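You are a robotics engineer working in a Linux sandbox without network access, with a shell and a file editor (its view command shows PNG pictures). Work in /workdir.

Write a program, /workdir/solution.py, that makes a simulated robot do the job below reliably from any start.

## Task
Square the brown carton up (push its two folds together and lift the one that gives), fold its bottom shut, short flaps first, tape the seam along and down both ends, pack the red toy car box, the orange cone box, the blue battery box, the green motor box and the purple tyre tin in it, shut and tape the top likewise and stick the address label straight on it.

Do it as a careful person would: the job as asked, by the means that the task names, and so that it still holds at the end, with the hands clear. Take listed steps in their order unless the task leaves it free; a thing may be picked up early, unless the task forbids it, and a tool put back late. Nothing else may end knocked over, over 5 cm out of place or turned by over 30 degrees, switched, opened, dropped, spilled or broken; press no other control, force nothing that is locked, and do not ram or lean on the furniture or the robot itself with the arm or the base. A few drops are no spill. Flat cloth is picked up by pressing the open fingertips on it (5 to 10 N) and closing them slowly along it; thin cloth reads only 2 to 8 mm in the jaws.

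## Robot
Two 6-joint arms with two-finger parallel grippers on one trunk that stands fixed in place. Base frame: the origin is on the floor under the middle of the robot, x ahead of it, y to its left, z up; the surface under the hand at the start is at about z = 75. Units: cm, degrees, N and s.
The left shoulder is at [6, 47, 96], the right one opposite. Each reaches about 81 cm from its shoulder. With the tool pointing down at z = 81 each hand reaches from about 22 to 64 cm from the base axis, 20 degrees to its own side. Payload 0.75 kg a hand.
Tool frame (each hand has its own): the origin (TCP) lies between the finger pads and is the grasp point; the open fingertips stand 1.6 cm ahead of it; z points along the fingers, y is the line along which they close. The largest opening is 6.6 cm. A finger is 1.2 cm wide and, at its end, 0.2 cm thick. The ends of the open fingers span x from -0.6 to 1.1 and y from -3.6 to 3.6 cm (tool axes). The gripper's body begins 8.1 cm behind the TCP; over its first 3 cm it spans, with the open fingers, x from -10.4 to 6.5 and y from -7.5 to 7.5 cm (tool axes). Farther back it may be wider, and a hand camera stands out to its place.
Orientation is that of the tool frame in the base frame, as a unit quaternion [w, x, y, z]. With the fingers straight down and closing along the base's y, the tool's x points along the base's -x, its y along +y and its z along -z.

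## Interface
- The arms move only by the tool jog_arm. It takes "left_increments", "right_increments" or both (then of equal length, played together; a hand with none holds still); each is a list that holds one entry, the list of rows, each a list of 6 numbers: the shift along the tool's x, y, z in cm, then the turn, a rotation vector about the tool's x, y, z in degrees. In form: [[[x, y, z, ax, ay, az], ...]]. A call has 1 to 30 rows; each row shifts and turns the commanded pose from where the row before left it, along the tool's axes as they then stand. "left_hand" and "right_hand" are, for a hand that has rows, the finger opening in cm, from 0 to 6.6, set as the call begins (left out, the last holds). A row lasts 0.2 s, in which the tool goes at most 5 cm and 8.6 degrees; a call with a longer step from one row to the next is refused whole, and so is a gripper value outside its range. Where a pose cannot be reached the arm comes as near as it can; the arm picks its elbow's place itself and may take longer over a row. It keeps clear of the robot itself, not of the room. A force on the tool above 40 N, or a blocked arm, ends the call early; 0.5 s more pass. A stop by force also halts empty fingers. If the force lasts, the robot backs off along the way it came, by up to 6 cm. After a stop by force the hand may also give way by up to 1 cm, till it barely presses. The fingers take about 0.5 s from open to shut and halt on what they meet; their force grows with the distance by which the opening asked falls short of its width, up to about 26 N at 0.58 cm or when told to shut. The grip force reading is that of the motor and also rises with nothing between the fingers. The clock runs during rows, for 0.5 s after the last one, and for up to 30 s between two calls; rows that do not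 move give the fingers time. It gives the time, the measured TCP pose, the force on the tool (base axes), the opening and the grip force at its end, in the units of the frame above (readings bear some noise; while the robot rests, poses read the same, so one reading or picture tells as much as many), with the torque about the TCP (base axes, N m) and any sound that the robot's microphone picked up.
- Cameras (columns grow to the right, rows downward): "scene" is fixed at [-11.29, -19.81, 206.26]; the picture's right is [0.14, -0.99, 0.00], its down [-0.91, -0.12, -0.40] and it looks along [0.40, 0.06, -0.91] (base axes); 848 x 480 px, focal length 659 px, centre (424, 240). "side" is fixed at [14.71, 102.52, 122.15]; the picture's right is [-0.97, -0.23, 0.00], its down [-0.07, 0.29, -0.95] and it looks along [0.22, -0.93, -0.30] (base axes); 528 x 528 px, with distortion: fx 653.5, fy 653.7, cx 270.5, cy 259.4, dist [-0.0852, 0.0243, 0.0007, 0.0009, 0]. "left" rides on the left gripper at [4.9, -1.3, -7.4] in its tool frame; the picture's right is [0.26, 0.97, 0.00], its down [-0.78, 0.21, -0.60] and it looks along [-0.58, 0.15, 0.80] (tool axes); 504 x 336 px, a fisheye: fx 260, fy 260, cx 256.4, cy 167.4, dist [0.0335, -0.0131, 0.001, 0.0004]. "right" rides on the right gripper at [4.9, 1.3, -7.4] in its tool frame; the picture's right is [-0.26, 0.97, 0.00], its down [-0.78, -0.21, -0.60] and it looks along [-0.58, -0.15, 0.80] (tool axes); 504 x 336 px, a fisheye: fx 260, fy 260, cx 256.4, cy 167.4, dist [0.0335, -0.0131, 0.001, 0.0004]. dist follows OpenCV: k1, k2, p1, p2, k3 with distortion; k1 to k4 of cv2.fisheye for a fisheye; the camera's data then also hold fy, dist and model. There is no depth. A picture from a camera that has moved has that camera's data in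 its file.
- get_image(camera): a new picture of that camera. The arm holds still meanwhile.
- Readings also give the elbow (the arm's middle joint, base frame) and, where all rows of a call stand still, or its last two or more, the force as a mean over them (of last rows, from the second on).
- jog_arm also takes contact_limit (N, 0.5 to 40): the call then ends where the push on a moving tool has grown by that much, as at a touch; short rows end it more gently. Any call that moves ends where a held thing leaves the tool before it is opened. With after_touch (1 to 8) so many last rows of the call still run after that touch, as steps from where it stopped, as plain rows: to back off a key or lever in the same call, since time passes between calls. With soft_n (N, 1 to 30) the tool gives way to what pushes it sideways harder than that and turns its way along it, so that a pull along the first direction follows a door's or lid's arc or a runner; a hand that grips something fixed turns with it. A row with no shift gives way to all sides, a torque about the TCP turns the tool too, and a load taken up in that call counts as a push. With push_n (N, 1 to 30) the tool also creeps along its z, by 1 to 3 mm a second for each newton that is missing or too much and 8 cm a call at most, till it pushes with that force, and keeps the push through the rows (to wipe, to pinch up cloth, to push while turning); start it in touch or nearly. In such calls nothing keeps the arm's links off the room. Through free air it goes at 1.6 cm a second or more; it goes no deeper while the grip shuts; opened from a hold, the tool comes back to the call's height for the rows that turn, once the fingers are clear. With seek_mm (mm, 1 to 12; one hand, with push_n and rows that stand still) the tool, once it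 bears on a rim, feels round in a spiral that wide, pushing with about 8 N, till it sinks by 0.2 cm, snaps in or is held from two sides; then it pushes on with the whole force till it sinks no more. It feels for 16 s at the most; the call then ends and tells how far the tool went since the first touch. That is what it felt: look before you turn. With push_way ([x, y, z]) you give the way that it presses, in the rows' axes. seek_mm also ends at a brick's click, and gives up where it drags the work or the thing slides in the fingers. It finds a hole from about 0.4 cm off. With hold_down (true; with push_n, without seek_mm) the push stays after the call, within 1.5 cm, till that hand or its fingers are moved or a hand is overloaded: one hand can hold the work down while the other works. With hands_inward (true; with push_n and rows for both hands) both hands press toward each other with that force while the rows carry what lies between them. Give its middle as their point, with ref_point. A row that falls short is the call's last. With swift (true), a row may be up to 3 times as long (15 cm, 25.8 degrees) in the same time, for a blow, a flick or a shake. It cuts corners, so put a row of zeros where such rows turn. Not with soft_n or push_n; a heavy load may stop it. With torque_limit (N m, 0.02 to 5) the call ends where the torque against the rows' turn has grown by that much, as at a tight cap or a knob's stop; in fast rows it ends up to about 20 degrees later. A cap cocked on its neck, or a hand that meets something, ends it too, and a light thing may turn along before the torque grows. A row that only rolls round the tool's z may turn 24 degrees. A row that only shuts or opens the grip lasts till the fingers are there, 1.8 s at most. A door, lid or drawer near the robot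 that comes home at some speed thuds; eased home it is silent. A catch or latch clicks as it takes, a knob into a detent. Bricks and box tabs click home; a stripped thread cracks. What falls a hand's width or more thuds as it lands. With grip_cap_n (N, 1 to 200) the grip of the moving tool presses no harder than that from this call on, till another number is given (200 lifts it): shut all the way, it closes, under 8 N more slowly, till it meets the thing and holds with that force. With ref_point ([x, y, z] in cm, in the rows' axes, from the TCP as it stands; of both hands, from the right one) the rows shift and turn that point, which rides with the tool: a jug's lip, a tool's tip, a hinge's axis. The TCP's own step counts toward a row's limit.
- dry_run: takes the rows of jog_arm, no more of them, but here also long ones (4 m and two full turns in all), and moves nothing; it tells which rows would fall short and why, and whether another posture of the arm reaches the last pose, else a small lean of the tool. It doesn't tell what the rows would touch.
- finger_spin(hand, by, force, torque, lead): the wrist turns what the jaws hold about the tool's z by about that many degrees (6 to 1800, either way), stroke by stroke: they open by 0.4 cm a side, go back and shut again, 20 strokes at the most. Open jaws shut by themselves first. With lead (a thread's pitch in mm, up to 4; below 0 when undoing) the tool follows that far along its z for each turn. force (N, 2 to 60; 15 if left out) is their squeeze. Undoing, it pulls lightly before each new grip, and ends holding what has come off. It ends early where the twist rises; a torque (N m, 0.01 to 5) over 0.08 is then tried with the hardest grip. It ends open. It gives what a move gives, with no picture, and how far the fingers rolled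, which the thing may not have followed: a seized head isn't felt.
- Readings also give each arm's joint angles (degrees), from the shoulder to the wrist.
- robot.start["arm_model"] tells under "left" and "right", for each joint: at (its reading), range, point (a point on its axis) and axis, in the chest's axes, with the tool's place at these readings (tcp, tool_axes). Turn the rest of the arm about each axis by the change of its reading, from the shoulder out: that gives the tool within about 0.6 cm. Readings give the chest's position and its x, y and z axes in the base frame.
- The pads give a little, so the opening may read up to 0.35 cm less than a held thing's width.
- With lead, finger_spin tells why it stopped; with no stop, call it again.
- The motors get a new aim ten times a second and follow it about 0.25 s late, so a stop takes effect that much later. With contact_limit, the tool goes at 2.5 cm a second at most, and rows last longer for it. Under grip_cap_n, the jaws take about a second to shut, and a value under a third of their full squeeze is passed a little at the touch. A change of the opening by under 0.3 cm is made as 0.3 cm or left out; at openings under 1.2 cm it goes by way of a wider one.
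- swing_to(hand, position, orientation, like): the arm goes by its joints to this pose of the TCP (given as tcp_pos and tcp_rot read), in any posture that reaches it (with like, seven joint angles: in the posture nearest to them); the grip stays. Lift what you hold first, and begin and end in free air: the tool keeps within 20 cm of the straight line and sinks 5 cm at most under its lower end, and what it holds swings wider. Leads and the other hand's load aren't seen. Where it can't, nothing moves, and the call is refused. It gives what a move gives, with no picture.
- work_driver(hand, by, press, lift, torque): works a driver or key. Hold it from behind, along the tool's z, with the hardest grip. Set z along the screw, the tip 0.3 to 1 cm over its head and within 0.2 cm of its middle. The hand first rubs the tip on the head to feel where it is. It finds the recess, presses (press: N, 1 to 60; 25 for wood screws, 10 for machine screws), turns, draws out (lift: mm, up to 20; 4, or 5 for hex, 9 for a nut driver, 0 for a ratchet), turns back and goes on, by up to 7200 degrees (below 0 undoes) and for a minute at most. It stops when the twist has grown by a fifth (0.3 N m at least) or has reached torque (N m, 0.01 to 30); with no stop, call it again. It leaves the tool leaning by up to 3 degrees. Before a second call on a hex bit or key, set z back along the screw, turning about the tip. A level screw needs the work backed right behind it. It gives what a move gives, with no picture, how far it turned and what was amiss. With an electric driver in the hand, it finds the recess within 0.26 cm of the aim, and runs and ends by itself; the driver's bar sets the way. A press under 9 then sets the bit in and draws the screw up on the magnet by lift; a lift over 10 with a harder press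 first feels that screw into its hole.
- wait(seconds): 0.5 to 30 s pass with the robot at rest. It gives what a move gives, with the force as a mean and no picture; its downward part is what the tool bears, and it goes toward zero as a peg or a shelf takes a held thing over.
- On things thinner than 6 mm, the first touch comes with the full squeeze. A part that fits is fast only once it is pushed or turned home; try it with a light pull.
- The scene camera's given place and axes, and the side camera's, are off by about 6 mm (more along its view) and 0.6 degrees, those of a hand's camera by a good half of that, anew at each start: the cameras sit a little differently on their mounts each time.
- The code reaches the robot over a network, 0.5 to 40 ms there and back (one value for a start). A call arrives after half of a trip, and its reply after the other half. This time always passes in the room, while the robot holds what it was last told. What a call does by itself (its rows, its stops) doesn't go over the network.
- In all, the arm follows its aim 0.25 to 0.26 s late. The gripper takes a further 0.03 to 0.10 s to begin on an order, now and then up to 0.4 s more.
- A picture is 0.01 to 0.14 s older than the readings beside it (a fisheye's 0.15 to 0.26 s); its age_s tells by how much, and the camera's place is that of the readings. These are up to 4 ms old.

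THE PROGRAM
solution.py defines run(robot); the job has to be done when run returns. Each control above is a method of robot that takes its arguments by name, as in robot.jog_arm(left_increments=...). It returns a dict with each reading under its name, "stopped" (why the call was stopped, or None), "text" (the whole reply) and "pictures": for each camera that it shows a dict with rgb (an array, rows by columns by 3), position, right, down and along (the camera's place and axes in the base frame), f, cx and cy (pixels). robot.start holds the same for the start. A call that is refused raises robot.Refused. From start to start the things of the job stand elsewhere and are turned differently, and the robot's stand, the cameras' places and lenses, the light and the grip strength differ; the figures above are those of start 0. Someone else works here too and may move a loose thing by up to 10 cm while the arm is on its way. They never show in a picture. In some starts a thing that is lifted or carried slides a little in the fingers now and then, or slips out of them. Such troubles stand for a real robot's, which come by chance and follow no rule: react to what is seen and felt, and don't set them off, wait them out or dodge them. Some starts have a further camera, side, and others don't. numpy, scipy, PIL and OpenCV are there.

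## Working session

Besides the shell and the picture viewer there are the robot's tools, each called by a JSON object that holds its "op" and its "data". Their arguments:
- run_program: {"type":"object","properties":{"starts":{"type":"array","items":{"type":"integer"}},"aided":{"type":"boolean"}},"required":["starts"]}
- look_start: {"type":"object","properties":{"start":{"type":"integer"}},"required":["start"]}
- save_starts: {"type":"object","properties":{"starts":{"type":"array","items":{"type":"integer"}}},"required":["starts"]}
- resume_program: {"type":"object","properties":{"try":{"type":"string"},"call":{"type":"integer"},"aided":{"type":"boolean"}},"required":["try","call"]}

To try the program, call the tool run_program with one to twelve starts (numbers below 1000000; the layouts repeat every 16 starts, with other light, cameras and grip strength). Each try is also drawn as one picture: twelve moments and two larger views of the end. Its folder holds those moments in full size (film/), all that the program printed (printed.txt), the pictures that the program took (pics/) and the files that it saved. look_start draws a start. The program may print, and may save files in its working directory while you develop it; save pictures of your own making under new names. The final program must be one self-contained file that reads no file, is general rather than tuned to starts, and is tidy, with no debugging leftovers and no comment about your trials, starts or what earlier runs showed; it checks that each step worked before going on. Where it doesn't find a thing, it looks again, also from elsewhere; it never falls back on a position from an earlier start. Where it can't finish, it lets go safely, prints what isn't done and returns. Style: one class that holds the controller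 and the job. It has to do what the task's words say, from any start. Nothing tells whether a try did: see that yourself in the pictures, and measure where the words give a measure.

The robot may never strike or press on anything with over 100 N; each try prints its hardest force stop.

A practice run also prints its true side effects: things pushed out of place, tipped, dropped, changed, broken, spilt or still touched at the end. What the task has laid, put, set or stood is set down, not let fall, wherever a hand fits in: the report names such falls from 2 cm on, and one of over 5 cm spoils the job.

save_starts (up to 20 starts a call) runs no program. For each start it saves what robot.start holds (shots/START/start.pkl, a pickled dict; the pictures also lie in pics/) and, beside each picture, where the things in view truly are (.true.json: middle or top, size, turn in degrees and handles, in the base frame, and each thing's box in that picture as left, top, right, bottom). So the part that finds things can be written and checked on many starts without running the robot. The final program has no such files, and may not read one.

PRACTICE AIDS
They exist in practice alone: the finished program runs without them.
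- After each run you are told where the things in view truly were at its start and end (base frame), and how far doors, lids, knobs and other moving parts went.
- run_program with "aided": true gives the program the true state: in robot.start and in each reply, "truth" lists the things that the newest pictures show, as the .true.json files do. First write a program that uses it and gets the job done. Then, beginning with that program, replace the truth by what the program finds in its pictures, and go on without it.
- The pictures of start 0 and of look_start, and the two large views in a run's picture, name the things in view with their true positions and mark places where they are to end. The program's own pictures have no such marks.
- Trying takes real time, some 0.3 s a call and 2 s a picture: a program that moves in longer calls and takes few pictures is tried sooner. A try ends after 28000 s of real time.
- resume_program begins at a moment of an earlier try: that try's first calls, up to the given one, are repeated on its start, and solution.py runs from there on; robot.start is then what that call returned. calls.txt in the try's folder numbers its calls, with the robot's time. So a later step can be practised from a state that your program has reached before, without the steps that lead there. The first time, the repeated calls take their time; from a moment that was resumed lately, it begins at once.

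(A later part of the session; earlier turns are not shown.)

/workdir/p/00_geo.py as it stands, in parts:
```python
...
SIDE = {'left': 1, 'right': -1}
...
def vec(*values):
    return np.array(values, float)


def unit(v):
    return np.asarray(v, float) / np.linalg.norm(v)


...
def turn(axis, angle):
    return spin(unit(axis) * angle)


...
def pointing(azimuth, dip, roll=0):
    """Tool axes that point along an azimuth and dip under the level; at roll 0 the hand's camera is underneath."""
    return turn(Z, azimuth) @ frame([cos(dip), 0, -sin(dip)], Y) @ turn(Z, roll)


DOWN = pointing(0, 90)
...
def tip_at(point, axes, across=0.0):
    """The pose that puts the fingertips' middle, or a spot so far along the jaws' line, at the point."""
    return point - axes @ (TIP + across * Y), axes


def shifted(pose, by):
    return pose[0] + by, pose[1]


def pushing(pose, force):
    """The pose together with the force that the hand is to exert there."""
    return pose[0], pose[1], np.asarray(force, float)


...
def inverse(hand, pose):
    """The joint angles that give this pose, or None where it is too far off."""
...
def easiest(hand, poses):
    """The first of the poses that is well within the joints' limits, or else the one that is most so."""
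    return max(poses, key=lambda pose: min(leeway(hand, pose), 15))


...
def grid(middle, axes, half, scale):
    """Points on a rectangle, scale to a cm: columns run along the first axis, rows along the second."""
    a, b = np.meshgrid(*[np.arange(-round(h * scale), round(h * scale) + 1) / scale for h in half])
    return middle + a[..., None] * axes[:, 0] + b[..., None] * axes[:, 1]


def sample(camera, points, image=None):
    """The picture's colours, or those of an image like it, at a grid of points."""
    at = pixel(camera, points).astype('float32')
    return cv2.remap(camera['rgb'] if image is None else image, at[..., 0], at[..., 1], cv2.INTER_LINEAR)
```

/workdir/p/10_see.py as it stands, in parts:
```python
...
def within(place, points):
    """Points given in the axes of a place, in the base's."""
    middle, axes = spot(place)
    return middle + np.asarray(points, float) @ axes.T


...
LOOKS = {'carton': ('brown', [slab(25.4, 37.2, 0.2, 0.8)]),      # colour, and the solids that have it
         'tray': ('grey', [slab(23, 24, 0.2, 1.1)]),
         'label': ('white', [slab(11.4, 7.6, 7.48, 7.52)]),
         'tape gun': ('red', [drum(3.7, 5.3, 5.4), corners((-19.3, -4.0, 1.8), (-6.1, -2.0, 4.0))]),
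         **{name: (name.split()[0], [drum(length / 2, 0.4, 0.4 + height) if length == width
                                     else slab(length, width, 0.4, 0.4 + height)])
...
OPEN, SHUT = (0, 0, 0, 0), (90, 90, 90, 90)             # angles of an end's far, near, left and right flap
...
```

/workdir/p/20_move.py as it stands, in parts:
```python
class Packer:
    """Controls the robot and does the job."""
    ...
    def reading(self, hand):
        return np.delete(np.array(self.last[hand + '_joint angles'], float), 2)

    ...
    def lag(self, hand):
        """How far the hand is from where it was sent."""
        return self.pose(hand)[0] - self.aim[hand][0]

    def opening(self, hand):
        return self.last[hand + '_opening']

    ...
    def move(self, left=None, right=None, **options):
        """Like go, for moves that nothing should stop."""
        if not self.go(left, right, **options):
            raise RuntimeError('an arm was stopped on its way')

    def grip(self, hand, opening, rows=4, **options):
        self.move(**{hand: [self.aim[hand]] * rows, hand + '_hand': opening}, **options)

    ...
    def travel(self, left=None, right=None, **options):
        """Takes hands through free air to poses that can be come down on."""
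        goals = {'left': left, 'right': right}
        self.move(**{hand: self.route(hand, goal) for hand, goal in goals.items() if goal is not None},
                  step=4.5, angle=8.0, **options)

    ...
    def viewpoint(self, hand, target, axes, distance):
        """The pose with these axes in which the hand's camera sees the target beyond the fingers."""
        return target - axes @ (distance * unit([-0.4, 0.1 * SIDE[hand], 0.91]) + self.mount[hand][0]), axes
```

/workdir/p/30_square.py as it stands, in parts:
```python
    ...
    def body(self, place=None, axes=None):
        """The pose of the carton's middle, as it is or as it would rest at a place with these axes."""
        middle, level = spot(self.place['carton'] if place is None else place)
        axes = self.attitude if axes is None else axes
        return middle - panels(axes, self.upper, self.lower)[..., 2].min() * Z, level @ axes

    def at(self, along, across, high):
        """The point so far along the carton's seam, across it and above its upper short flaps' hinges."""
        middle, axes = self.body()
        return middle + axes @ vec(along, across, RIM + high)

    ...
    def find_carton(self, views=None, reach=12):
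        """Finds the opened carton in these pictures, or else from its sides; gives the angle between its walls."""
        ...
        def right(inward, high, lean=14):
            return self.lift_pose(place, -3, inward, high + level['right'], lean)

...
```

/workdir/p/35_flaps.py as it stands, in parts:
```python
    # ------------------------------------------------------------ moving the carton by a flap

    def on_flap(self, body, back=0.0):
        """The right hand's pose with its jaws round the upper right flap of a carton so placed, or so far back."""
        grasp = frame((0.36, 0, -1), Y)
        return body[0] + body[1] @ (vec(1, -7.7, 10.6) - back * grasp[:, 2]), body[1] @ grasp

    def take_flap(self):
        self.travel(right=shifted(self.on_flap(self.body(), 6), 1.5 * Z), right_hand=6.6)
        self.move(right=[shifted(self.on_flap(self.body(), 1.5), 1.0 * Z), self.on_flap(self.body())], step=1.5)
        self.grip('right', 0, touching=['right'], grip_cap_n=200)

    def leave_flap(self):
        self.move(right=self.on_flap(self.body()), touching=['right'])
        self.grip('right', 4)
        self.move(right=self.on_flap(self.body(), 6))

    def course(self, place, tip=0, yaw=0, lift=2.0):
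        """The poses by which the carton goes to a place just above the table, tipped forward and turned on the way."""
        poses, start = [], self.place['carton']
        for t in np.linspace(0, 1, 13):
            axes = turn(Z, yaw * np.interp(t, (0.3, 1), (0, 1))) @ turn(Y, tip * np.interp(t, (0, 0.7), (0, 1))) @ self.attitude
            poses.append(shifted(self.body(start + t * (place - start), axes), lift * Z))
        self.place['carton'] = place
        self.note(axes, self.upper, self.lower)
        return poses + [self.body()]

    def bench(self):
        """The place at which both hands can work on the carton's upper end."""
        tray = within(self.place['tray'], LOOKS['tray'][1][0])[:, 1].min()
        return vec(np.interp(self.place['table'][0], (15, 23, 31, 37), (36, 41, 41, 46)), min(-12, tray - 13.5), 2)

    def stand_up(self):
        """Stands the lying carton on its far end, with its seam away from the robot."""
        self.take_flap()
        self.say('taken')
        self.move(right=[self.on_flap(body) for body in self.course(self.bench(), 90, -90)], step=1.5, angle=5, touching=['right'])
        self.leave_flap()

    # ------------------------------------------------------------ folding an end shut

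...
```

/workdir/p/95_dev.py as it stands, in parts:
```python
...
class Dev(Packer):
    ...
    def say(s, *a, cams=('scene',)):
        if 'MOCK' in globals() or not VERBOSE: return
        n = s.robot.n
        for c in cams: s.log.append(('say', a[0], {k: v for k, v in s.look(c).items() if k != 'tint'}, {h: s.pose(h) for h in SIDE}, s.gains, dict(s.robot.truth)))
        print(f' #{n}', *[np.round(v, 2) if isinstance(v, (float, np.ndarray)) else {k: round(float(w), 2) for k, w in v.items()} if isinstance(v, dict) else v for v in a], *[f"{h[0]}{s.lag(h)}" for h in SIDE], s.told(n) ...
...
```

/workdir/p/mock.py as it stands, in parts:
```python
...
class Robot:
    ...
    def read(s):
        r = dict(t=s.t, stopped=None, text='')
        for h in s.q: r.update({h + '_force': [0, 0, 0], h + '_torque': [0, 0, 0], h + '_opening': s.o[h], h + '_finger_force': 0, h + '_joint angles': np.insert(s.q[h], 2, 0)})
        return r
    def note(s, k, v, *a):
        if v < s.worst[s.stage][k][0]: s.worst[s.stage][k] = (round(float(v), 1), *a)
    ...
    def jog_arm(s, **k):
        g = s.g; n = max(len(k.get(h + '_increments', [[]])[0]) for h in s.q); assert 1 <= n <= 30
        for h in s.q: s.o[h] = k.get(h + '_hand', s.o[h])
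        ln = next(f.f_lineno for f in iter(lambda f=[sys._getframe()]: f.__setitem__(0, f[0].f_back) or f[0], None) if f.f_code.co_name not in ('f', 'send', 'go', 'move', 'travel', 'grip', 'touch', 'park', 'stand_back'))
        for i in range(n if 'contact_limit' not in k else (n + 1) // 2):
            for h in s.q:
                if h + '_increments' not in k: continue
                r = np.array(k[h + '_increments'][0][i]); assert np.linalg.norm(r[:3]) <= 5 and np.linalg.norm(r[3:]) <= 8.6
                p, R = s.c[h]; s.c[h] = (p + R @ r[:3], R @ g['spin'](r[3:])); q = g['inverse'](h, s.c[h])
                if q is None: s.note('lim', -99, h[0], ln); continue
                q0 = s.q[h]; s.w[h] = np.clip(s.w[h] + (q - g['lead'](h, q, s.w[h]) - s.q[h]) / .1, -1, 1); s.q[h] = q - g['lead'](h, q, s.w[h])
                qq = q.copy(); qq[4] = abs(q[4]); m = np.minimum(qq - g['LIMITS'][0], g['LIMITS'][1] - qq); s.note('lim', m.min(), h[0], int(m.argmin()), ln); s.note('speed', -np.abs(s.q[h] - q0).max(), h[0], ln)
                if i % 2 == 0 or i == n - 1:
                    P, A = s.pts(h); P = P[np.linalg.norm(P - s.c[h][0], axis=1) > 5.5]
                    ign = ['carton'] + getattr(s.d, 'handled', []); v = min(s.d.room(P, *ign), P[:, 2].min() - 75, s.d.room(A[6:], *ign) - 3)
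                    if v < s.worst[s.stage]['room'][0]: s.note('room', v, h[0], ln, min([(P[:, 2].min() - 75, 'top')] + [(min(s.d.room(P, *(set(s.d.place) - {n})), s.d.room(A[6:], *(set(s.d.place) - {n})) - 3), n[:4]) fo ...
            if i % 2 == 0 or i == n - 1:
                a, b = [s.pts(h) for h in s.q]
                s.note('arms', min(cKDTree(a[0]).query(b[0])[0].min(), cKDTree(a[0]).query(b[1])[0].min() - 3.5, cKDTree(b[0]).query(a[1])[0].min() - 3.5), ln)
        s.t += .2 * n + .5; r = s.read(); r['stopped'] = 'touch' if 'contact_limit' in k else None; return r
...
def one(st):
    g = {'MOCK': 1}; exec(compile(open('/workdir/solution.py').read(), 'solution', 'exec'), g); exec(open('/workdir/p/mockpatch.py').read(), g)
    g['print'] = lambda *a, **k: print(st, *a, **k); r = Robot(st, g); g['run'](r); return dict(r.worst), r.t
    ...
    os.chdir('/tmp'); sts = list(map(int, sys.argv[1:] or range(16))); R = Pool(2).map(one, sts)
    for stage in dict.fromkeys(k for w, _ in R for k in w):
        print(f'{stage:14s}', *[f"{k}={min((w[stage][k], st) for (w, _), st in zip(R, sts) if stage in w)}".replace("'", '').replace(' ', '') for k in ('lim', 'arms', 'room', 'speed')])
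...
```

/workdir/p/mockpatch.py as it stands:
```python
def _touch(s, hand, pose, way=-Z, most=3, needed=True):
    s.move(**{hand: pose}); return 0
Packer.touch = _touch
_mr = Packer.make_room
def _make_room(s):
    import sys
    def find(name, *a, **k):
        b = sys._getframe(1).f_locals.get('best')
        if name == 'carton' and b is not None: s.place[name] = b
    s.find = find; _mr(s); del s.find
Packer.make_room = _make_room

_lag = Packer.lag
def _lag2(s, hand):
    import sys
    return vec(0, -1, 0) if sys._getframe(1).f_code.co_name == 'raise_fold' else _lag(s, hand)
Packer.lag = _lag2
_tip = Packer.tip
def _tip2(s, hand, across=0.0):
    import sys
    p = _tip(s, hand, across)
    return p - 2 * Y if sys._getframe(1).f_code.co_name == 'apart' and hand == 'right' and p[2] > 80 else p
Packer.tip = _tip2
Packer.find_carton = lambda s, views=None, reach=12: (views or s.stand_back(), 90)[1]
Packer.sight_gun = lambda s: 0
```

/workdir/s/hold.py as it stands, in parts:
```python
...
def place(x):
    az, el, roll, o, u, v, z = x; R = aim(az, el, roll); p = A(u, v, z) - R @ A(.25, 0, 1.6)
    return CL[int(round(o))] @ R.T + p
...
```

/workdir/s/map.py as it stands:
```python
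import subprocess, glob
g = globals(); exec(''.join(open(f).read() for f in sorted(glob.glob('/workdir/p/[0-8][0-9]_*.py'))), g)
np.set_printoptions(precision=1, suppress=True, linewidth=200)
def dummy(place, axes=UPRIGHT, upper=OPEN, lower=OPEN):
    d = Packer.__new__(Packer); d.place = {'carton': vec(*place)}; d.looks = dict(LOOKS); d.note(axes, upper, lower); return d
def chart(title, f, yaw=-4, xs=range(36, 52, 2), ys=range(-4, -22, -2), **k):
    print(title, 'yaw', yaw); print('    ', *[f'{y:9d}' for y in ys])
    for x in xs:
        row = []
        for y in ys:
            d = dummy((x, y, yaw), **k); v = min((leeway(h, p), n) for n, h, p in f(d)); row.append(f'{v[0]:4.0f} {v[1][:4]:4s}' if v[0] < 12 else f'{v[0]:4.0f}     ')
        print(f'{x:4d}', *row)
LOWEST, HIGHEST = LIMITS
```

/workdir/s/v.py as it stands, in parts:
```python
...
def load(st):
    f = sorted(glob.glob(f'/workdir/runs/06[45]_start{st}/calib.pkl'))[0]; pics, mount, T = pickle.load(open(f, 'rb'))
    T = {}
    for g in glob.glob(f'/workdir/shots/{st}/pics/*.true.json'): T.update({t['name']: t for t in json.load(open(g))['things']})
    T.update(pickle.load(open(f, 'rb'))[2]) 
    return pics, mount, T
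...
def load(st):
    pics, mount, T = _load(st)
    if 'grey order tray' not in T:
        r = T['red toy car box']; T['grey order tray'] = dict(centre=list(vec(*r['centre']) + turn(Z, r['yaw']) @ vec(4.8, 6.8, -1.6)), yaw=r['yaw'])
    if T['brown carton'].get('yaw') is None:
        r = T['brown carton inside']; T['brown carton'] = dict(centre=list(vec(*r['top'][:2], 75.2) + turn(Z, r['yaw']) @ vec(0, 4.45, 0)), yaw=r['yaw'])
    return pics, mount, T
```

{"op": "resume_program", "data": {"try": "076_start11", "call": 139, "aided": true}}

```text
start 11: the program ran to its end; ended at 396 s after 86 calls; force stops 0; side effects: none; picture: runs/079_start11/film.png
truly, at the start (base frame, cm): brown carton middle [41.1, -3.0, 75.2], turned -92.0 degrees; red toy car box middle [27.7, 29.3, 77.2], turned -90.0 degrees; brown carton inside top [36.6, -2.9, 82.8], turned -92.0 degrees; orange cone box middle [35.1, 29.7, 77.0], turned -90.0 degrees; blue battery box middle [42.0, 26.5, 77.2], turned -90.0 degrees; green motor box middle [36.1, 18.5, 76.9], turned -90.0 degrees; purple tyre tin middle [28.1, 18.1, 77.2], turned -90.0 degrees; address label middle [53.8, 17.8, 82.5], turned -86.0 degrees; grey order tray middle [34.5, 24.5, 75.6], turned -90.0 degrees; brown carton left bottom flap middle [32.7, 0.8, 75.8], turned to 0.0 degrees (shut 90.0, open 0.0); brown carton front bottom flap middle [32.2, -2.7, 75.2], turned to 0.0 degrees (shut 90.0, open 0.0); brown carton left wall middle [41.2, 0.5, 75.8], turned to 2.0 degrees (shut 90.0, open 0.0); label feeder middle [56.4, 18.0, 78.7], turned -86.0 degrees; remote control middle [56.2, 44.0, 76.3], turned -86.0 degrees; brown carton back bottom flap middle [31.8, -17.7, 76.1], turned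 to 0.0 degrees (shut 90.0, open 0.0); brown carton left top flap middle [49.7, 0.2, 75.8], turned to 0.0 degrees (shut 90.0, open 0.0)
truly, at the end (base frame, cm): brown carton middle [39.2, -5.2, 87.6], turned 173.0 degrees; red toy car box middle [27.7, 29.3, 77.2], turned -90.0 degrees; brown carton inside top [38.2, -12.8, 92.1], turned 173.0 degrees; orange cone box middle [35.1, 29.7, 77.0], turned -90.0 degrees; green motor box middle [36.1, 18.5, 76.9], turned -90.0 degrees; purple tyre tin middle [28.1, 18.1, 77.2], turned -90.0 degrees; address label middle [53.8, 17.8, 82.5], turned -86.0 degrees; brown carton front bottom flap middle [38.7, -9.0, 92.7], turned to 90.3 degrees (shut 90.0, open 0.0); red tape gun middle [42.7, -40.4, 77.9], turned 7.0 degrees; brown carton right bottom flap middle [30.6, -12.1, 92.3], turned to 90.0 degrees (shut 90.0, open 0.0); brown carton left bottom flap middle [45.3, -13.6, 92.3], turned to 90.0 degrees (shut 90.0, open 0.0); brown carton back bottom flap middle [37.1, -16.6, 92.7], turned to 90.0 degrees (shut 90.0, open 0.0); brown carton right wall middle [26.8, -11.4, 87.6], turned to 87.4 degrees (shut 90.0, open 0.0); brown carton left wall middle [49.0, -14.2, 87.6], turned to 87.4 degrees (shut 90.0, open 0.0); brown carton back wall middle [36.7, -20.4, 87.6], turned to 92.6 degrees (shut 90.0, open 0.0); brown carton front top flap middle [39.2, -5.4, 78.8], turned to 2.1 degrees (shut 90.0, open 0.0)
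truly, parts that move: brown carton left bottom flap turns from 90 (shut) to 0 (open) degrees: 0 at the start, 0 to 90 on the way, 90 at the end; brown carton front bottom flap turns from 90 (shut) to 0 (open) degrees: 0 at the start, 0 to 90.3 on the way, 90.3 at the end; brown carton left wall turns from 90 (shut) to 0 (open) degrees: 2 at the start, 2 to 87.4 on the way, 87.4 at the end; brown carton back bottom flap turns from 90 (shut) to 0 (open) degrees: 0 at the start, 0 to 90.3 on the way, 90 at the end; brown carton left top flap turns from 90 (shut) to 0 (open) degrees: 0 at the start, 0 to 0 on the way, 0 at the end; brown carton back wall turns from 90 (shut) to 0 (open) degrees: 92.6 at the start, 92.6 to 92.6 on the way, 92.6 at the end; brown carton back top flap turns from 90 (shut) to 0 (open) degrees: 1.7 at the start, 0.2 to 1.9 on the way, 0.2 at the end; brown carton front top flap turns from 90 (shut) to 0 (open) degrees: 0.6 at the start, 0.6 to 2.2 on the way, 2.1 at the end
-0.  -0.  43.9] 0.74223506 l[0.8 0.4 0.5] r[-0.  -0.3  0.2] C[39.2, -5.2, 87.6] 173.0 t90 bb=90 fb=90 lb=90 lw=87 rb=90 rw=87 roller[ 8.1 -0.8  3.5] lean [14.4 -0.2] swing 43.6 off[-0.1 -0.4 -0.5]
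 #187 far wall [-0.23, -0.89, -0.18] 2.19 l[0.8 0.4 0.5] r[-0.3  0.1  0. ] C[39.2, -5.2, 87.6] 173.0 t90 bb=90 fb=90 lb=90 lw=87 rb=90 rw=87 roller[12.5 -0.4 -4.8] lean [6.5 0.1] swing 44.2 off[-0.3  0.5 -0.3]
 #189 far edge [-0.08, -0.65, 0.04] 2.19 l[0.8 0.4 0.5] r[-0.3 -0.  -0.1] C[39.2, -5.2, 87.6] 173.0 t90 bb=90 fb=90 lb=90 lw=87 rb=90 rw=87 roller[12.6 -0.6 -0.3] lean [13.8 -0.3] swing 43.9 off[-0.3  0.9 -0.3]
 #192 top l[0.1 0.1 0.5] r[ 0.1 -0.2  0.1] C[39.2, -5.2, 87.6] 173.0 t90 bb=90 fb=90 lb=90 lw=87 rb=90 rw=87 roller[ 3.6 -0.5  1.9] lean [ 5.3 -0. ] swing 44.0 off[-0.3 -0.3 -0.1]
 #194 shifted l[-0.   0.   0.2] r[-0.  -0.1  0. ] C[39.2, -5.2, 87.6] 173.0 t90 bb=90 fb=90 ft=2 lb=90 rb=90 rw=87 roller[ 3.3 -0.6  1.9] lean [ 4.7 -0.1] swing 44.1 off[-0.3 -0.3 -0.2]
 #196 near edge l[-0.1  0.   0.2] r[ 0.2 -0.3  0.1] C[39.2, -5.2, 87.6] 173.0 t90 bb=90 fb=90 ft=2 lb=90 lw=87 rb=90 rw=87 roller[-10.   -0.3   1.9] lean [13.2  0.1] swing 44.0 off[-0.1 -0.  -0. ]
 #204 sighted [ 0.5 -0.2 42. ] 0.80756336 l[-0.1  0.1  0.2] r[ 0.1 -0.2  0.1] C[39.2, -5.2, 87.6] 173.0 t90 bb=90 fb=90 ft=2 lb=90 lw=87 rb=90 rw=87 roller[-14.6  -0.1   3.8] lean [59.1 -0.6] swing 43.3 off[ 0.5 -0.5 -0.2]
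 #207 sighted [-0.1  0.  42. ] 0.7807524 l[-0.1  0.1  0.2] r[ 0.1  0.2 -0.2] C[39.2, -5.2, 87.6] 173.0 t90 bb=90 fb=90 ft=2 lb=90 lw=87 rb=90 rw=87 roller[-15.    0.4   3.8] lean [59.5  1.2] swing 43.5 off[ 0.5 -0.4 -0.2]
 #211 near wall [0.07, 0.96, 0.15] 2.19 l[-0.   0.1  0.2] r[ 0.2 -0.   0.1] C[39.2, -5.2, 87.6] 173.0 t90 bb=90 fb=90 ft=2 lb=90 lw=87 rb=90 rw=87 roller[-13.1   0.2  -0.5] lean [58.3  1.9] swing 43.6 off[ 0.5 -0.9 -0.3]
 #213 near foot [0.04, 0.74, -0.17] 2.19 l[-0.   0.1  0.2] r[ 0.2 -0.   0.2] C[39.2, -5.2, 87.6] 173.0 t90 bb=90 fb=90 ft=2 lb=90 lw=87 rb=90 rw=87 roller[-13.1   0.1  -5.2] lean [57.6  1.7] swing 43.8 off[ 0.5 -1.3 -0.2]
 #217 taped l[-0.1  0.  -0.3] r[-0.  -0.1  0.3] C[39.2, -5.2, 87.6] 173.0 t90 bb=90 fb=90 ft=2 lb=90 lw=87 rb=90 rw=87 roller[ -8.5 -19.   10.1] lean [-34.2  26.2] swing 44.3 off[ 0.1 -0.1  0.2]
== tape #218 t=379
 #222 laid l[0.1 0.1 0.3] r[-0.2 -0.   0.1] C[39.2, -5.2, 87.6] 173.0 t90 bb=90 fb=90 ft=2 lb=90 lw=87 rb=90 rw=87 roller[ 22.1 -29.1 -14.5] lean [77.8 12.2] swing -0.9 off[-18.4  -3.6  -1.3]
== return_gun #225 t=396
```

```bash
cd /workdir && cut -c1-220 runs/079*/printed.txt | head -16
```

```text
from 076_start11/state_139.pkl
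 #146 found carton [ 38.4 -11.9 -11.1] 0.1 C[39.9, -4.9, 87.6] 169.0 t90 bb=43 bt=2 fb=40 rb=89
 #146 square [ 38.4 -11.9 -10.7  88. ] l[ 0.1 -0.1  0.1] r[-0. -0. -0.]  
 #149 closed l[0.4 0.2 0.8] r[ 0.1 -0.4 -0.4] C[39.2, -5.5, 87.6] 173.0 t90 bb=90 bt=2 fb=89 lb=90 lw=87 rb=90 rw=87 
 #152 held l[0.8 0.4 0.5] r[0.1 0.1 0. ] C[39.2, -5.2, 87.6] 173.0 t90 bb=90 fb=89 lb=90 lw=87 rb=90 rw=87 
== hold_shut #153 t=282
 #157 found tape gun [ 46.7 -38.3   7.6] 0.1 
 #163 lifted 2.16 l[0.8 0.4 0.6] r[ 0.1  0.  -0.3] C[39.2, -5.2, 87.6] 173.0 t90 bb=90 fb=90 lb=90 lw=87 rb=90 rw=87 roller[ 26.4 -26.9 -11. ] lean [43.4 11.7] swing 43.8 off[ 0.7 -0.9  0.6]
== take_gun #164 t=302
 #165 found carton [ 38.3 -12.2  -6.7] 0.3 C[39.2, -5.2, 87.6] 173.0 t90 bb=90 fb=90 lb=90 lw=87 rb=90 rw=87
 #165 square [ 38.4 -12.2  -6.4  88.1] l[0.8 0.4 0.6] r[ 0.1  0.  -0.3]  
 #169 sighted [-0.5  0.2 43.4] 0.7159485 l[0.8 0.4 0.5] r[-0.1  0.   0.1] C[39.2, -5.2, 87.6] 173.0 t90 bb=90 fb=90 lb=90 lw=87 rb=90 rw=87 roller[ 8.1 -0.1  4.6] lean [14.9  2.3] swing 44.0 off[-0.9 -0.2  0.3]
 #172 sighted [-0.1  0.1 43.9] 0.72604555 l[0.8 0.4 0.5] r[ 0.  0. -0.] C[39.2, -5.2, 87.6] 173.0 t90 bb=90 fb=90 lb=90 lw=87 rb=90 rw=87 roller[ 8.7 -0.5  4.5] lean [14.6  0.4] swing 44.0 off[-1.1  0.   0.2]
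 #177 felt -0.93 l[0.8 0.4 0.5] r[-0.4  0.1  0.5] C[39.2, -5.2, 87.6] 173.0 t90 bb=90 fb=90 lb=90 lw=87 rb=90 rw=87 roller[ 8.5 -0.4  2. ] lean [15.1  0.4] swing 43.6 off[-0.5  0.2 -0.5]
 #180 sighted [ 0.4 -0.2 43.9] 0.7380858 l[0.8 0.4 0.5] r[-0.4 -0.1  0.3] C[39.2, -5.2, 87.6] 173.0 t90 bb=90 fb=90 lb=90 lw=87 rb=90 rw=87 roller[ 8.4 -0.5  3.5] lean [15.1  0.4] swing 43.9 off[-0.2 -0.3 -0.4]
 #183 sighted [-0.  -0.  43.9] 0.74223506 l[0.8 0.4 0.5] r[-0.  -0.3  0.2] C[39.2, -5.2, 87.6] 173.0 t90 bb=90 fb=90 lb=90 lw=87 rb=90 rw=87 roller[ 8.1 -0.8  3.5] lean [14.4 -0.2] swing 43.6 off[-0.1 -0.4 -0.5]
```

View /workdir/runs/079_start11/film.png

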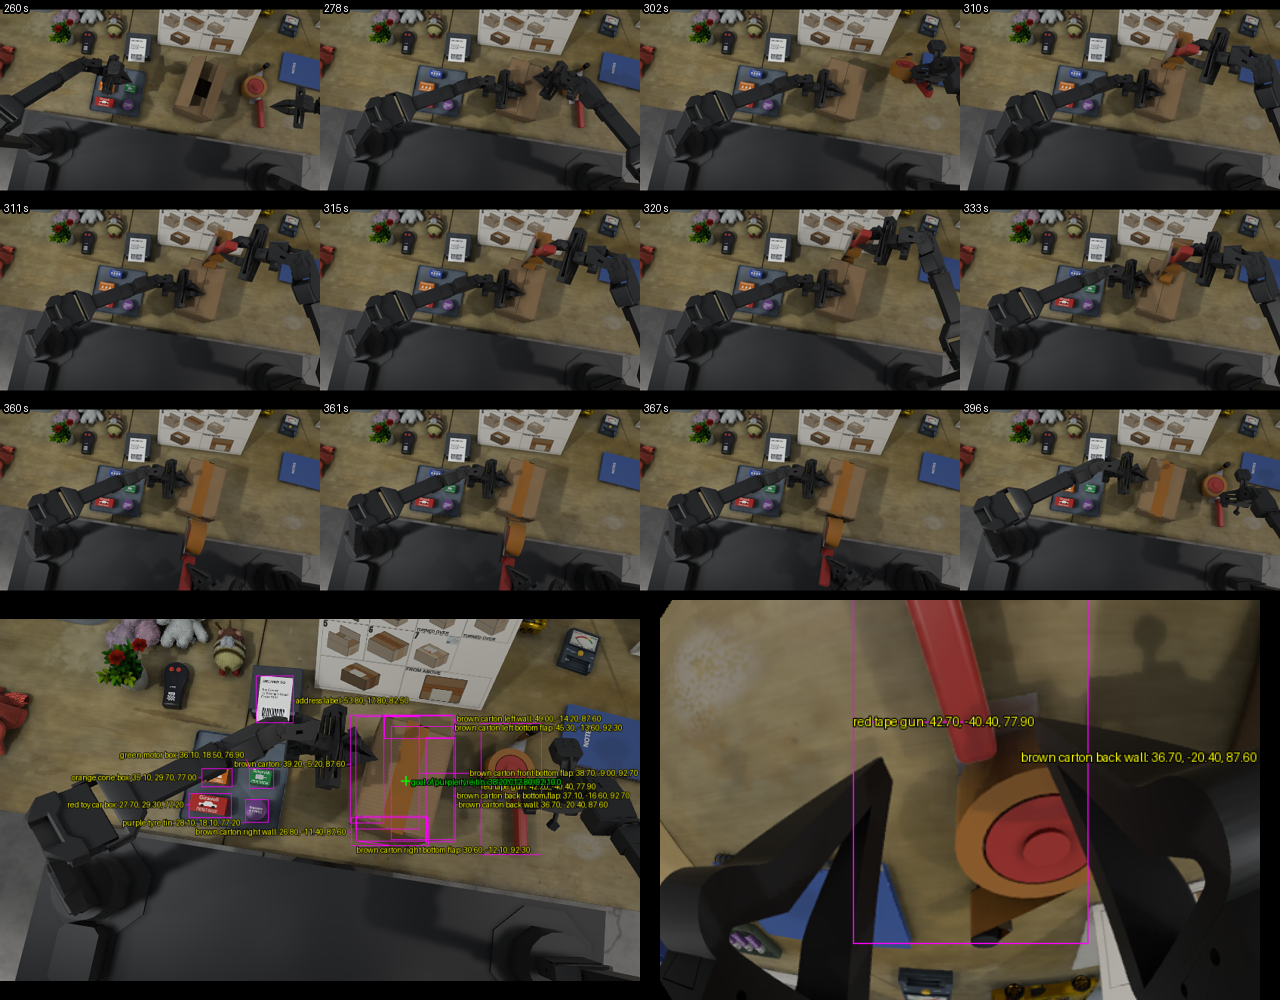

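```bash
cd /workdir && cat > x/insp.py <<'E'
def exp(s):
    s.find_carton()
    target = s.at(11.4, 0, -3)
    s.travel(right=easiest('right', [s.viewpoint('right', target, s.body()[1] @ pointing(az, dip, roll), d) for d in (24, 20) for az, dip, roll in ((90, 45, -90), (80, 45, -90), (70, 45, -90))]))
    s.say('far', s.reading('right'), cams=('right', 'scene'))
    v = s.log[-2][2]; print('camera', (v['position'] - s.body()[0]) @ s.body()[1])
    ims = []
    for seen, mid, ax, half in ((v, s.at(11.4, 0, -4.6), np.column_stack([Y, -Z, X]), (9, 7)), (s.log[-1][2], s.at(-11.4, 0, -4.6), np.column_stack([-Y, -Z, X]), (9, 7)), (s.log[-1][2], s.at(0, 0, .6), np.column_stack([X, -Y, Z]), (13, 7))):
        ims.append(sample(seen, grid(mid, s.body()[1] @ ax, half, 20)))
    cv2.imwrite('/workdir/v/a.png', (np.hstack(ims)[..., ::-1] * 1.5).clip(0, 255).astype('uint8'))
    cv2.imwrite('/workdir/v/b.png', v['rgb'][..., ::-1])
Dev.exp = exp; Packer.STAGES = ['exp']
E
p/x insp 0; python - <<'E'
exec(open('/workdir/s/map.py').read())
d=dummy((40,-12,0),upper=SHUT)
for a in ((90,45,-90),(90,45,90),(80,45,-90),(70,45,-90)):
    R=pointing(*a); print(a,R@unit([-.4,-.1,.91]),inverse('right',(d.at(11.4,0,-3)-R@(24*unit([-.4,-.1,.91])+vec(4.9,1.3,-7.4)),R)))
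E
```

```text
(90, 45, -90) [-0.4  0.7 -0.6] [  11.1   33.3   65.9   45.7   75.6 -178.7]
(90, 45, 90) [ 0.4  0.6 -0.7] [15.7 15.2 92.  47.7 67.  -1.6]
(80, 45, -90) [-0.3  0.8 -0.6] [  11.7   24.2   81.2   47.    64.  -175.9]
(70, 45, -90) [-0.1  0.8 -0.6] [  13.3   16.3   93.4   47.9   52.8 -170.9]
```

```bash
cd /workdir && sed -i 's/for d in (24, 20) for az, dip, roll in ((90, 45, -90), (80, 45, -90), (70, 45, -90))/for d in (24,) for az, dip, roll in ((100, 30, -135), (90, 30, -135), (80, 30, -135), (70, 30, -135))/' x/insp.py && p/x insp 0
```

```text
(no output)
```

{"op": "resume_program", "data": {"try": "079_start11", "call": 225, "aided": true}}

```text
start 11: the program ran to its end; ended at 415 s after 12 calls; force stops 0; side effects: none; picture: runs/080_start11/film.png
truly, at the start (base frame, cm): brown carton middle [41.1, -3.0, 75.2], turned -92.0 degrees; red toy car box middle [27.7, 29.3, 77.2], turned -90.0 degrees; brown carton inside top [36.6, -2.9, 82.8], turned -92.0 degrees; orange cone box middle [35.1, 29.7, 77.0], turned -90.0 degrees; blue battery box middle [42.0, 26.5, 77.2], turned -90.0 degrees; green motor box middle [36.1, 18.5, 76.9], turned -90.0 degrees; purple tyre tin middle [28.1, 18.1, 77.2], turned -90.0 degrees; address label middle [53.8, 17.8, 82.5], turned -86.0 degrees; grey order tray middle [34.5, 24.5, 75.6], turned -90.0 degrees; brown carton left bottom flap middle [32.7, 0.8, 75.8], turned to 0.0 degrees (shut 90.0, open 0.0); brown carton front bottom flap middle [32.2, -2.7, 75.2], turned to 0.0 degrees (shut 90.0, open 0.0); brown carton left wall middle [41.2, 0.5, 75.8], turned to 2.0 degrees (shut 90.0, open 0.0); label feeder middle [56.4, 18.0, 78.7], turned -86.0 degrees; remote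 control middle [56.2, 44.0, 76.3], turned -86.0 degrees; brown carton back bottom flap middle [31.8, -17.7, 76.1], turned to 0.0 degrees (shut 90.0, open 0.0); brown carton left top flap middle [49.7, 0.2, 75.8], turned to 0.0 degrees (shut 90.0, open 0.0)
truly, at the end (base frame, cm): brown carton middle [39.2, -5.2, 87.6], turned 173.0 degrees; red toy car box middle [27.7, 29.3, 77.2], turned -90.0 degrees; brown carton inside top [38.2, -12.8, 92.1], turned 173.0 degrees; orange cone box middle [35.1, 29.7, 77.0], turned -90.0 degrees; blue battery box middle [42.0, 26.5, 77.2], turned -90.0 degrees; green motor box middle [36.1, 18.5, 76.9], turned -90.0 degrees; purple tyre tin middle [28.1, 18.1, 77.2], turned -90.0 degrees; address label middle [53.8, 17.8, 82.5], turned -86.0 degrees; brown carton left bottom flap middle [45.3, -13.6, 92.3], turned to 90.0 degrees (shut 90.0, open 0.0); brown carton left wall middle [49.0, -14.2, 87.6], turned to 87.4 degrees (shut 90.0, open 0.0); brown carton back bottom flap middle [37.1, -16.6, 92.7], turned to 90.0 degrees (shut 90.0, open 0.0); grey order tray middle [34.5, 24.5, 75.6], turned -90.0 degrees; brown carton back wall middle [36.7, -20.4, 87.6], turned to 92.6 degrees (shut 90.0, open 0.0); brown carton front bottom flap middle [38.7, -9.0, 92.7], turned to 90.3 degrees (shut 90.0, open 0.0); brown carton left top flap middle [49.0, -14.2, 79.2], turned to 0.0 degrees (shut 90.0, open 0.0); label feeder middle [56.4, 18.0, 78.7], turned -86.0 degrees
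truly, parts that move: brown carton left bottom flap turns from 90 (shut) to 0 (open) degrees: 0 at the start, 0 to 90 on the way, 90 at the end; brown carton front bottom flap turns from 90 (shut) to 0 (open) degrees: 0 at the start, 0 to 90.3 on the way, 90.3 at the end; brown carton left wall turns from 90 (shut) to 0 (open) degrees: 2 at the start, 2 to 87.4 on the way, 87.4 at the end; brown carton back bottom flap turns from 90 (shut) to 0 (open) degrees: 0 at the start, 0 to 90.3 on the way, 90 at the end; brown carton left top flap turns from 90 (shut) to 0 (open) degrees: 0 at the start, 0 to 0 on the way, 0 at the end; brown carton back wall turns from 90 (shut) to 0 (open) degrees: 92.6 at the start, 92.6 to 92.6 on the way, 92.6 at the end; brown carton back top flap turns from 90 (shut) to 0 (open) degrees: 1.7 at the start, -0.2 to 1.9 on the way, -0.2 at the end; brown carton front top flap turns from 90 (shut) to 0 (open) degrees: 0.6 at the start, 0.6 to 2.5 on the way, 2.1 at the end
from 079_start11/state_225.pkl
 #232 found carton [ 38.4 -12.5  -6.6] 0.3 C[39.2, -5.2, 87.6] 173.0 t90 bb=90 fb=90 ft=2 rb=90
 #232 square [ 38.3 -12.4  -6.4  88.1] l[-0.1 -0.  -0. ] r[-0.1 -0.   0.1]  
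 #234 far [  4.4  32.9  74.5  63.6  82.3 120.9] l[-0.2  0.1 -0. ] r[0.1 0.1 0.1] C[39.2, -5.2, 87.6] 173.0 t90 bb=90 fb=90 lb=90 lw=87 
camera [ 22.8 -14.5  16.7]
== exp #237 t=415
```

View /workdir/v/a.png

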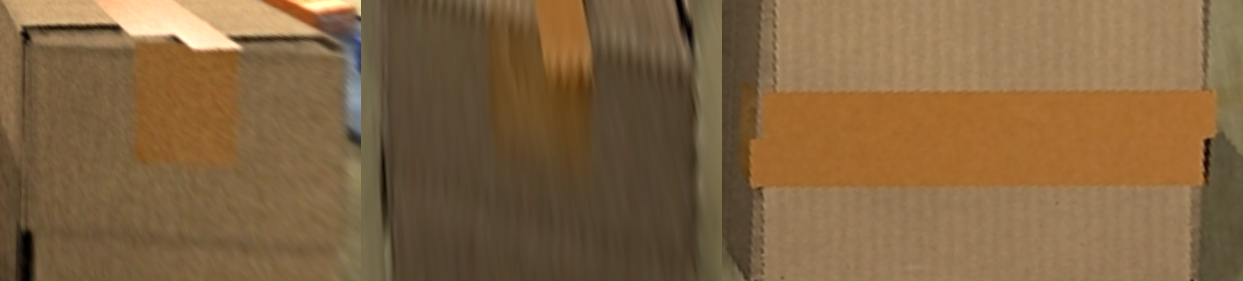

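```bash
cd /workdir; ls -t s | head -30; grep -l -i "slot\|pack" s/*.py; cat s/o3.py | head -50; cat dev/e17.py | head -40
```

```text
g6.py
g5.py
g4.py
g3.py
g2.py
g1.py
f1.py
f.py
m2.py
map.py
m1.py
stiff.py
places.pkl
v7.py
cal16.pkl
v6.py
v4.py
v5.py
v3.py
v.py
v2.py
v1.py
x1.py
design.py
cal3.py
cal.pkl
cal2.py
o3.py
cal1.py
o2.py
s/map.py
s/v6.py
s/v7.py
s/x1.py
import sys,glob,os; sys.path.insert(0,'dev')
from cam import *
r='runs/063_start0/pics/'; fs=sorted(glob.glob(r+'*.png'),key=lambda f:int(os.path.basename(f).split('_')[0]))
print([os.path.basename(f) for f in fs][:12], len(fs))
sel=[f for f in fs if '000_' not in f]; ims=[]
for f in [sel[0],sel[1],sel[2],sel[5],sel[28],sel[31]]:
    c=Cam.load(f); ims.append(bright(c.ortho(75,15,75,-60,40,6)))
save('v/a.png',np.vstack([np.hstack(ims[:3]),np.hstack(ims[3:])]))
FROM='020'
def run(robot):
    d = Bot(robot); d.tr('side'); c, Kz = d.frame(); FLIP.update(left=1, right=1)
    K0 = Kz @ LIE; C0 = c + A(0, -.4, 7.85); o = 3; off = (0, 3)
    G = lambda h, half, b: grip(h, C0, K0, 0, b, o, half, off)
    d.go(left=up(d.aim['left'], 10), right=up(d.aim['right'], 6))
    for h in SIDE:
        print(h, [joints(h, *G(h, 12, b))[0].round() for b in (0, 20, 40)])
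        d.swing(h, *up(G(h, 16, 30), 12))
    for b in (35, 15, 2):
        d.go(**{h: G(h, 13.5, b) for h in SIDE}, lo=o, ro=o)
        half = 10.6
        d.go(**{h: G(h, half, b) for h in SIDE}, step=.4, touch='lr')
        half -= (1.9 - (d.err('left') - d.err('right'))[1]) / 2; print('beta', b, half)
        d.go(**{h: G(h, half, b) for h in SIDE}, step=.4, touch='lr'); d.tr('side')
        d.go(**{h: up(G(h, half, b), 3) for h in SIDE}, step=.4, touch='lr', quiet=False); d.tr('side'); d.pic('left'); d.pic('right')
        robot.wait(seconds=3); d.n += 1; d.tr('side')
        d.go(**{h: G(h, half, b) for h in SIDE}, step=.4, touch='lr')
        d.go(**{h: G(h, 13.5, b) for h in SIDE}, step=.4); d.tr('side'); c, Kz = d.frame(); K0 = Kz @ LIE; C0 = c + A(0, -.4, 7.85)
```

```bash
cd /workdir && python - <<'E'
s=open('p/35_flaps.py').read()
a=s.index("    # ------------------------------------------------------------ moving the carton"); b=s.index("    # ------------------------------------------------------------ folding an end shut")
open('p/35_flaps.py','w').write(s[b:])
open('p/33_carry.py','w').write('''
    # ------------------------------------------------------------ moving the carton

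    def tray_edge(self):
        return within(self.place['tray'], LOOKS['tray'][1][0])[:, 1].min()

    def bench(self):
        """The place at which both hands can work on the carton's upper end."""
        return vec(np.interp(self.place['table'][0], (15, 23, 31, 37), (36, 41, 41, 46)), min(-12, self.tray_edge() - 13.5), 0)

    def course(self, place, tip=0, yaw=0, lift=2.0):
        """The poses by which the carton goes to a place just above the table, tipped forward and turned on the way."""
        poses, start = [], self.place['carton']
        for t in np.linspace(0, 1, 13):
            axes = turn(Z, yaw * np.interp(t, (0.3, 1), (0, 1))) @ turn(Y, tip * np.interp(t, (0, 0.7), (0, 1))) @ self.attitude
            poses.append(shifted(self.body(start + t * (place - start), axes), lift * Z))
        self.place['carton'] = place
        self.note(axes, self.upper, self.lower)
        return poses + [self.body()]

    def carry(self, along, slant, place, **way):
        """Takes the carton to a place by its upper right flap, gripped so far along it with the tool at this slant."""
        grasp = turn(Y, -slant) @ DOWN

        def on_flap(body, back=0.0):
            return body[0] + body[1] @ (vec(along, -7.7, 10.6) - back * grasp[:, 2]), body[1] @ grasp

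        self.travel(right=shifted(on_flap(self.body(), 6), 1.5 * Z), right_hand=6.6)
        self.move(right=[shifted(on_flap(self.body(), 1.5), 1.0 * Z), on_flap(self.body())], step=1.5)
        self.grip('right', 0, touching=['right'], grip_cap_n=200)
        self.say('taken', self.opening('right'))
        self.move(right=[on_flap(body) for body in self.course(place, **way)], step=1.5, angle=5, touching=['right'])
        self.say('carried', self.opening('right'))
        self.grip('right', 4)
        self.move(right=on_flap(self.body(), 6))

    def stand_up(self):
        """Stands the lying carton on its far end, with its seam away from the robot."""
        self.carry(1, 20, self.bench() + 2 * Z, tip=90, yaw=-90)

    def tip_forward(self):
        """Takes the carton between both hands and sets it on its far wall."""
        def clasping(bodies, gap, force=0):
            return {hand: [pushing(tip_at(middle + axes @ vec(-3, side * (7.85 + gap), 0.5),
                                          axes @ pointing(-90 * side, 0, 45 + 45 * side)), -side * force * axes[:, 1])
                           for middle, axes in bodies] for hand, side in SIDE.items()}

        self.find_carton()
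        self.travel(**{hand: shifted(poses[0], 4 * Z) for hand, poses in clasping([self.body()], 4).items()}, left_hand=6.6, right_hand=6.6)
        self.move(**clasping([self.body()], 1.5), step=1.5)
        for gap in np.arange(0.6, -2.5, -0.4):
            self.move(**clasping([self.body()], gap), step=0.5, touching=SIDE)
            held = (self.lag('left') - self.lag('right'))[1]
            if held > 1:
                break
        else:
            raise RuntimeError('the carton is not between the hands')
        gap += held / 2
        self.move(**clasping([self.body()], gap, 7), step=0.5)
        self.say('clasped', gap, held)
        course = self.course(self.place['carton'] * (1, 1, 0), tip=90)
        self.move(**clasping(course[:5], gap, 7), step=1, angle=4)
        self.say('tipping')
        self.move(**clasping(course[5:], gap, 7), step=1, angle=4)
        self.say('tipped')
        self.move(**clasping([self.body()], gap), step=0.5, touching=SIDE)
        self.move(**clasping([self.body()], 4), step=1)
        self.note(turn(Y, -90), OPEN, SHUT)

    def turn_over(self):
        """Sets the carton, which is on its far wall, on its taped end at the place for packing."""
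        self.find_carton()
        self.carry(2, -12, vec(self.bench()[0] - 2, self.relay()[1] - 18.5, 0), tip=90)
''')
open('p/45_pack.py','w').write('''
    # ------------------------------------------------------------ packing

    def relay(self):
        """The place on the table at which the left hand leaves a thing for the right."""
        return vec(self.place['table'][0] + 7, min(2, self.tray_edge() - 6), 90)
''')
E
echo "    STAGES = ['get_bearings', 'square_up', 'lock_square', 'stand_up', 'fold_shut', 'hold_shut', 'take_gun', 'tape', 'return_gun', 'tip_forward', 'turn_over']" > p/90_run.py
p/b && python p/mock.py | tail -2; python - <<'E'
import pickle,numpy as np
np.set_printoptions(precision=1,suppress=True,linewidth=200)
P=pickle.load(open('/workdir/s/places.pkl','rb'))
for i in range(16): print(i,*[P[i][k][:n] for k,n in (('table',1),('tray',3),('tape gun',3),('label',3),('red box',3),('blue box',3),('purple tin',2),('green box',2),('orange box',2))])
E
```

```text
tip_forward    lim=((11.3,r,5,902),11) arms=((11.8,904),1) room=((1.7,l,902,purp),5) speed=((-10.3,r,24),8)
time 325
0 [21.8] [39.1  9.4 -0.1] [ 47.  -50.4  -7.6] [61.5  3.  -3.6] [32.7 14.3 89. ] [46.7 11.3 89.8] [32.8  3. ] [40.7  3.3] [40.6 14.8]
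1 [28.5] [44.6 24.5 -0.4] [ 57.2 -39.8  -6.6] [65.3 17.8 -3.7] [ 37.9  29.3 -90. ] [52.2 26.4 91.2] [38.1 18.1] [46.2 18.4] [45.5 29.9]
2 [19.] [34.8 24.2 -0.3] [ 45.2 -37.3   6.5] [54.1 16.4 -0.1] [28.2 29.1 90. ] [42.5 26.1 92.6] [28.4 17.9] [36.5 18.1] [35.6 29.3]
3 [23.5] [40.1 19.5 -0.3] [ 49.8 -41.1  12.6] [59.9 12.7  7.1] [33.8 24.4 89.5] [47.7 21.4 89.7] [33.9 13.1] [41.8 13.5] [41.6 24.9]
4 [23.5] [36.1 25.7 91.2] [ 50.3 -40.6  23.5] [61.7 12.8 -7. ] [41.1 32.7  0.9] [38.4 18.2  0. ] [29.8 32.1] [30.4 24.1] [41.8 25.2]
5 [28.5] [44.3 14.3  0. ] [ 52.1 -46.2   1.1] [62.8  7.1 -0.3] [37.7 19.  90.7] [52.  16.3 92.8] [38.   7.9] [46.1  8.2] [45.1 19.4]
6 [23.] [39.4 19.5 -0. ] [ 47.9 -44.6  -8.2] [58.3 13.7 -1.7] [32.9 24.6 88.8] [47.1 21.5 89.8] [33.  13.2] [41.1 13.6] [40.9 25.2]
7 [23.] [38.4 23.6 81.3] [ 51.6 -40.6  -7.6] [61.  18.6 -5.9] [32.6 17.4 -8.9] [ 37.7  31.5 -10.1] [44.  16.1] [44.7 24.2] [33.4 24.9]
8 [20.] [35.2 24.5  0.2] [ 42.  -40.6 -11.5] [57.5 17.8 -6.8] [28.8 29.4 89.7] [42.8 26.4 89.7] [28.9 18.1] [36.9 18.4] [36.5 29.9]
9 [28.8] [45.9 18.3 -1.6] [ 55.6 -43.1 -19. ] [63.7 13.   0.2] [53.  13.2 88.2] [38.5 16.4 89.8] [52.5 24.4] [44.6 24.2] [45.6 13. ]
10 [28.8] [44.3 18.6 91.1] [ 54.9 -50.5  -6.8] [62.   7.6 -3.2] [49.2 25.4  0.1] [46.6 10.9  0. ] [37.9 24.9] [38.4 16.8] [49.9 18.5]
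11 [18.5] [34.1 25.1  0.9] [ 46.1 -38.1   7.5] [53.5 18.6  4.5] [ 27.4  29.7 -89.1] [41.7 27.1 90.2] [27.9 18.6] [36.  19.1] [35.1 30.5]
12 [34.] [49.7 19.6 -0.1] [ 57.4 -44.8 -10.1] [68.5 12.7  4.5] [43.1 24.4 89.7] [57.4 21.5 88. ] [43.4 13.1] [51.5 13.4] [50.8 24.8]
13 [23.2] [39.  20.   0.6] [ 52.7 -45.5  -1.9] [60.7 13.   0.5] [32.2 24.8 91. ] [46.8 22.1 90.1] [32.7 13.5] [40.8 13.9] [39.8 25.3]
14 [24.] [39.9 19.6  0.3] [ 49.  -42.7 -12.6] [59.  13.7 -2.8] [33.4 24.5 88.8] [47.5 21.6 89.9] [33.7 13.2] [41.7 13.6] [41.1 25. ]
15 [23.2] [37.1 11.1  6.5] [ 52.8 -53.3  -5.6] [57.4  2.5  2.9] [ 44.8   7.  -84.1] [ 30.    8.2 -82.5] [42.9 18.2] [35.  16.9] [37.6  5.7]
```

```bash
cd /workdir && python - <<'E'
s=open('p/mockpatch.py').read()
s=s.replace("    return vec(0, -1, 0) if sys._getframe(1).f_code.co_name == 'raise_fold'","    if sys._getframe(1).f_code.co_name == 'tip_forward': return vec(0, .6 * SIDE[hand], 0) * (sys._getframe(1).f_locals['gap'] < -.5)\n    return vec(0, -1, 0) if sys._getframe(1).f_code.co_name == 'raise_fold'")
open('p/mockpatch.py','w').write(s)
s=open('p/mock.py').read()
s=s.replace("'park', 'stand_back'))","'park', 'stand_back', '_touch', '<lambda>'))")
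s=s.replace("    for stage in dict.fromkeys(k for w, _ in R for k in w):","    for stage in list(dict.fromkeys(k for w, _ in R for k in w))[-int(os.environ.get('N', 0)):]:")
open('p/mock.py','w').write(s)
E
N=2 python p/mock.py
```

```text
return_gun     lim=((15.8,r,4,1077),1) arms=((18.5,1077),2) room=((-3.9,r,1079,tabl),13) speed=((-6.8,r,1077),1)
tip_forward    lim=((4.9,l,5,914),1) arms=((14.9,904),1) room=((1.4,l,911,purp),5) speed=((-10.3,r,900),8)
time 326
```

```bash
cd /workdir && grep -n "STAGES = \|def turn_over" solution.py; sed -n 914p solution.py; python p/mock.py 3 | tail -4
```

```text
922:    def turn_over(self):
1148:    STAGES = ['get_bearings', 'square_up', 'lock_square', 'stand_up', 'fold_shut', 'hold_shut', 'take_gun', 'tape', 'return_gun', 'tip_forward', 'turn_over']
        self.move(**clasping(course[:5], gap, 7), step=1, angle=4)
tape           lim=((11.4,r,5,1131),3) arms=((2.0,1124),3) room=((-0.6,r,1107,tabl),3) speed=((-7.0,r,1115),3)
return_gun     lim=((15.8,r,4,1077),3) arms=((18.6,1077),3) room=((-2.1,r,1079,tabl),3) speed=((-6.8,r,1077),3)
tip_forward    lim=((4.9,l,5,914),3) arms=((14.9,904),3) room=((2.0,l,902,purp),3) speed=((-9.2,r,900),3)
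time 322
```

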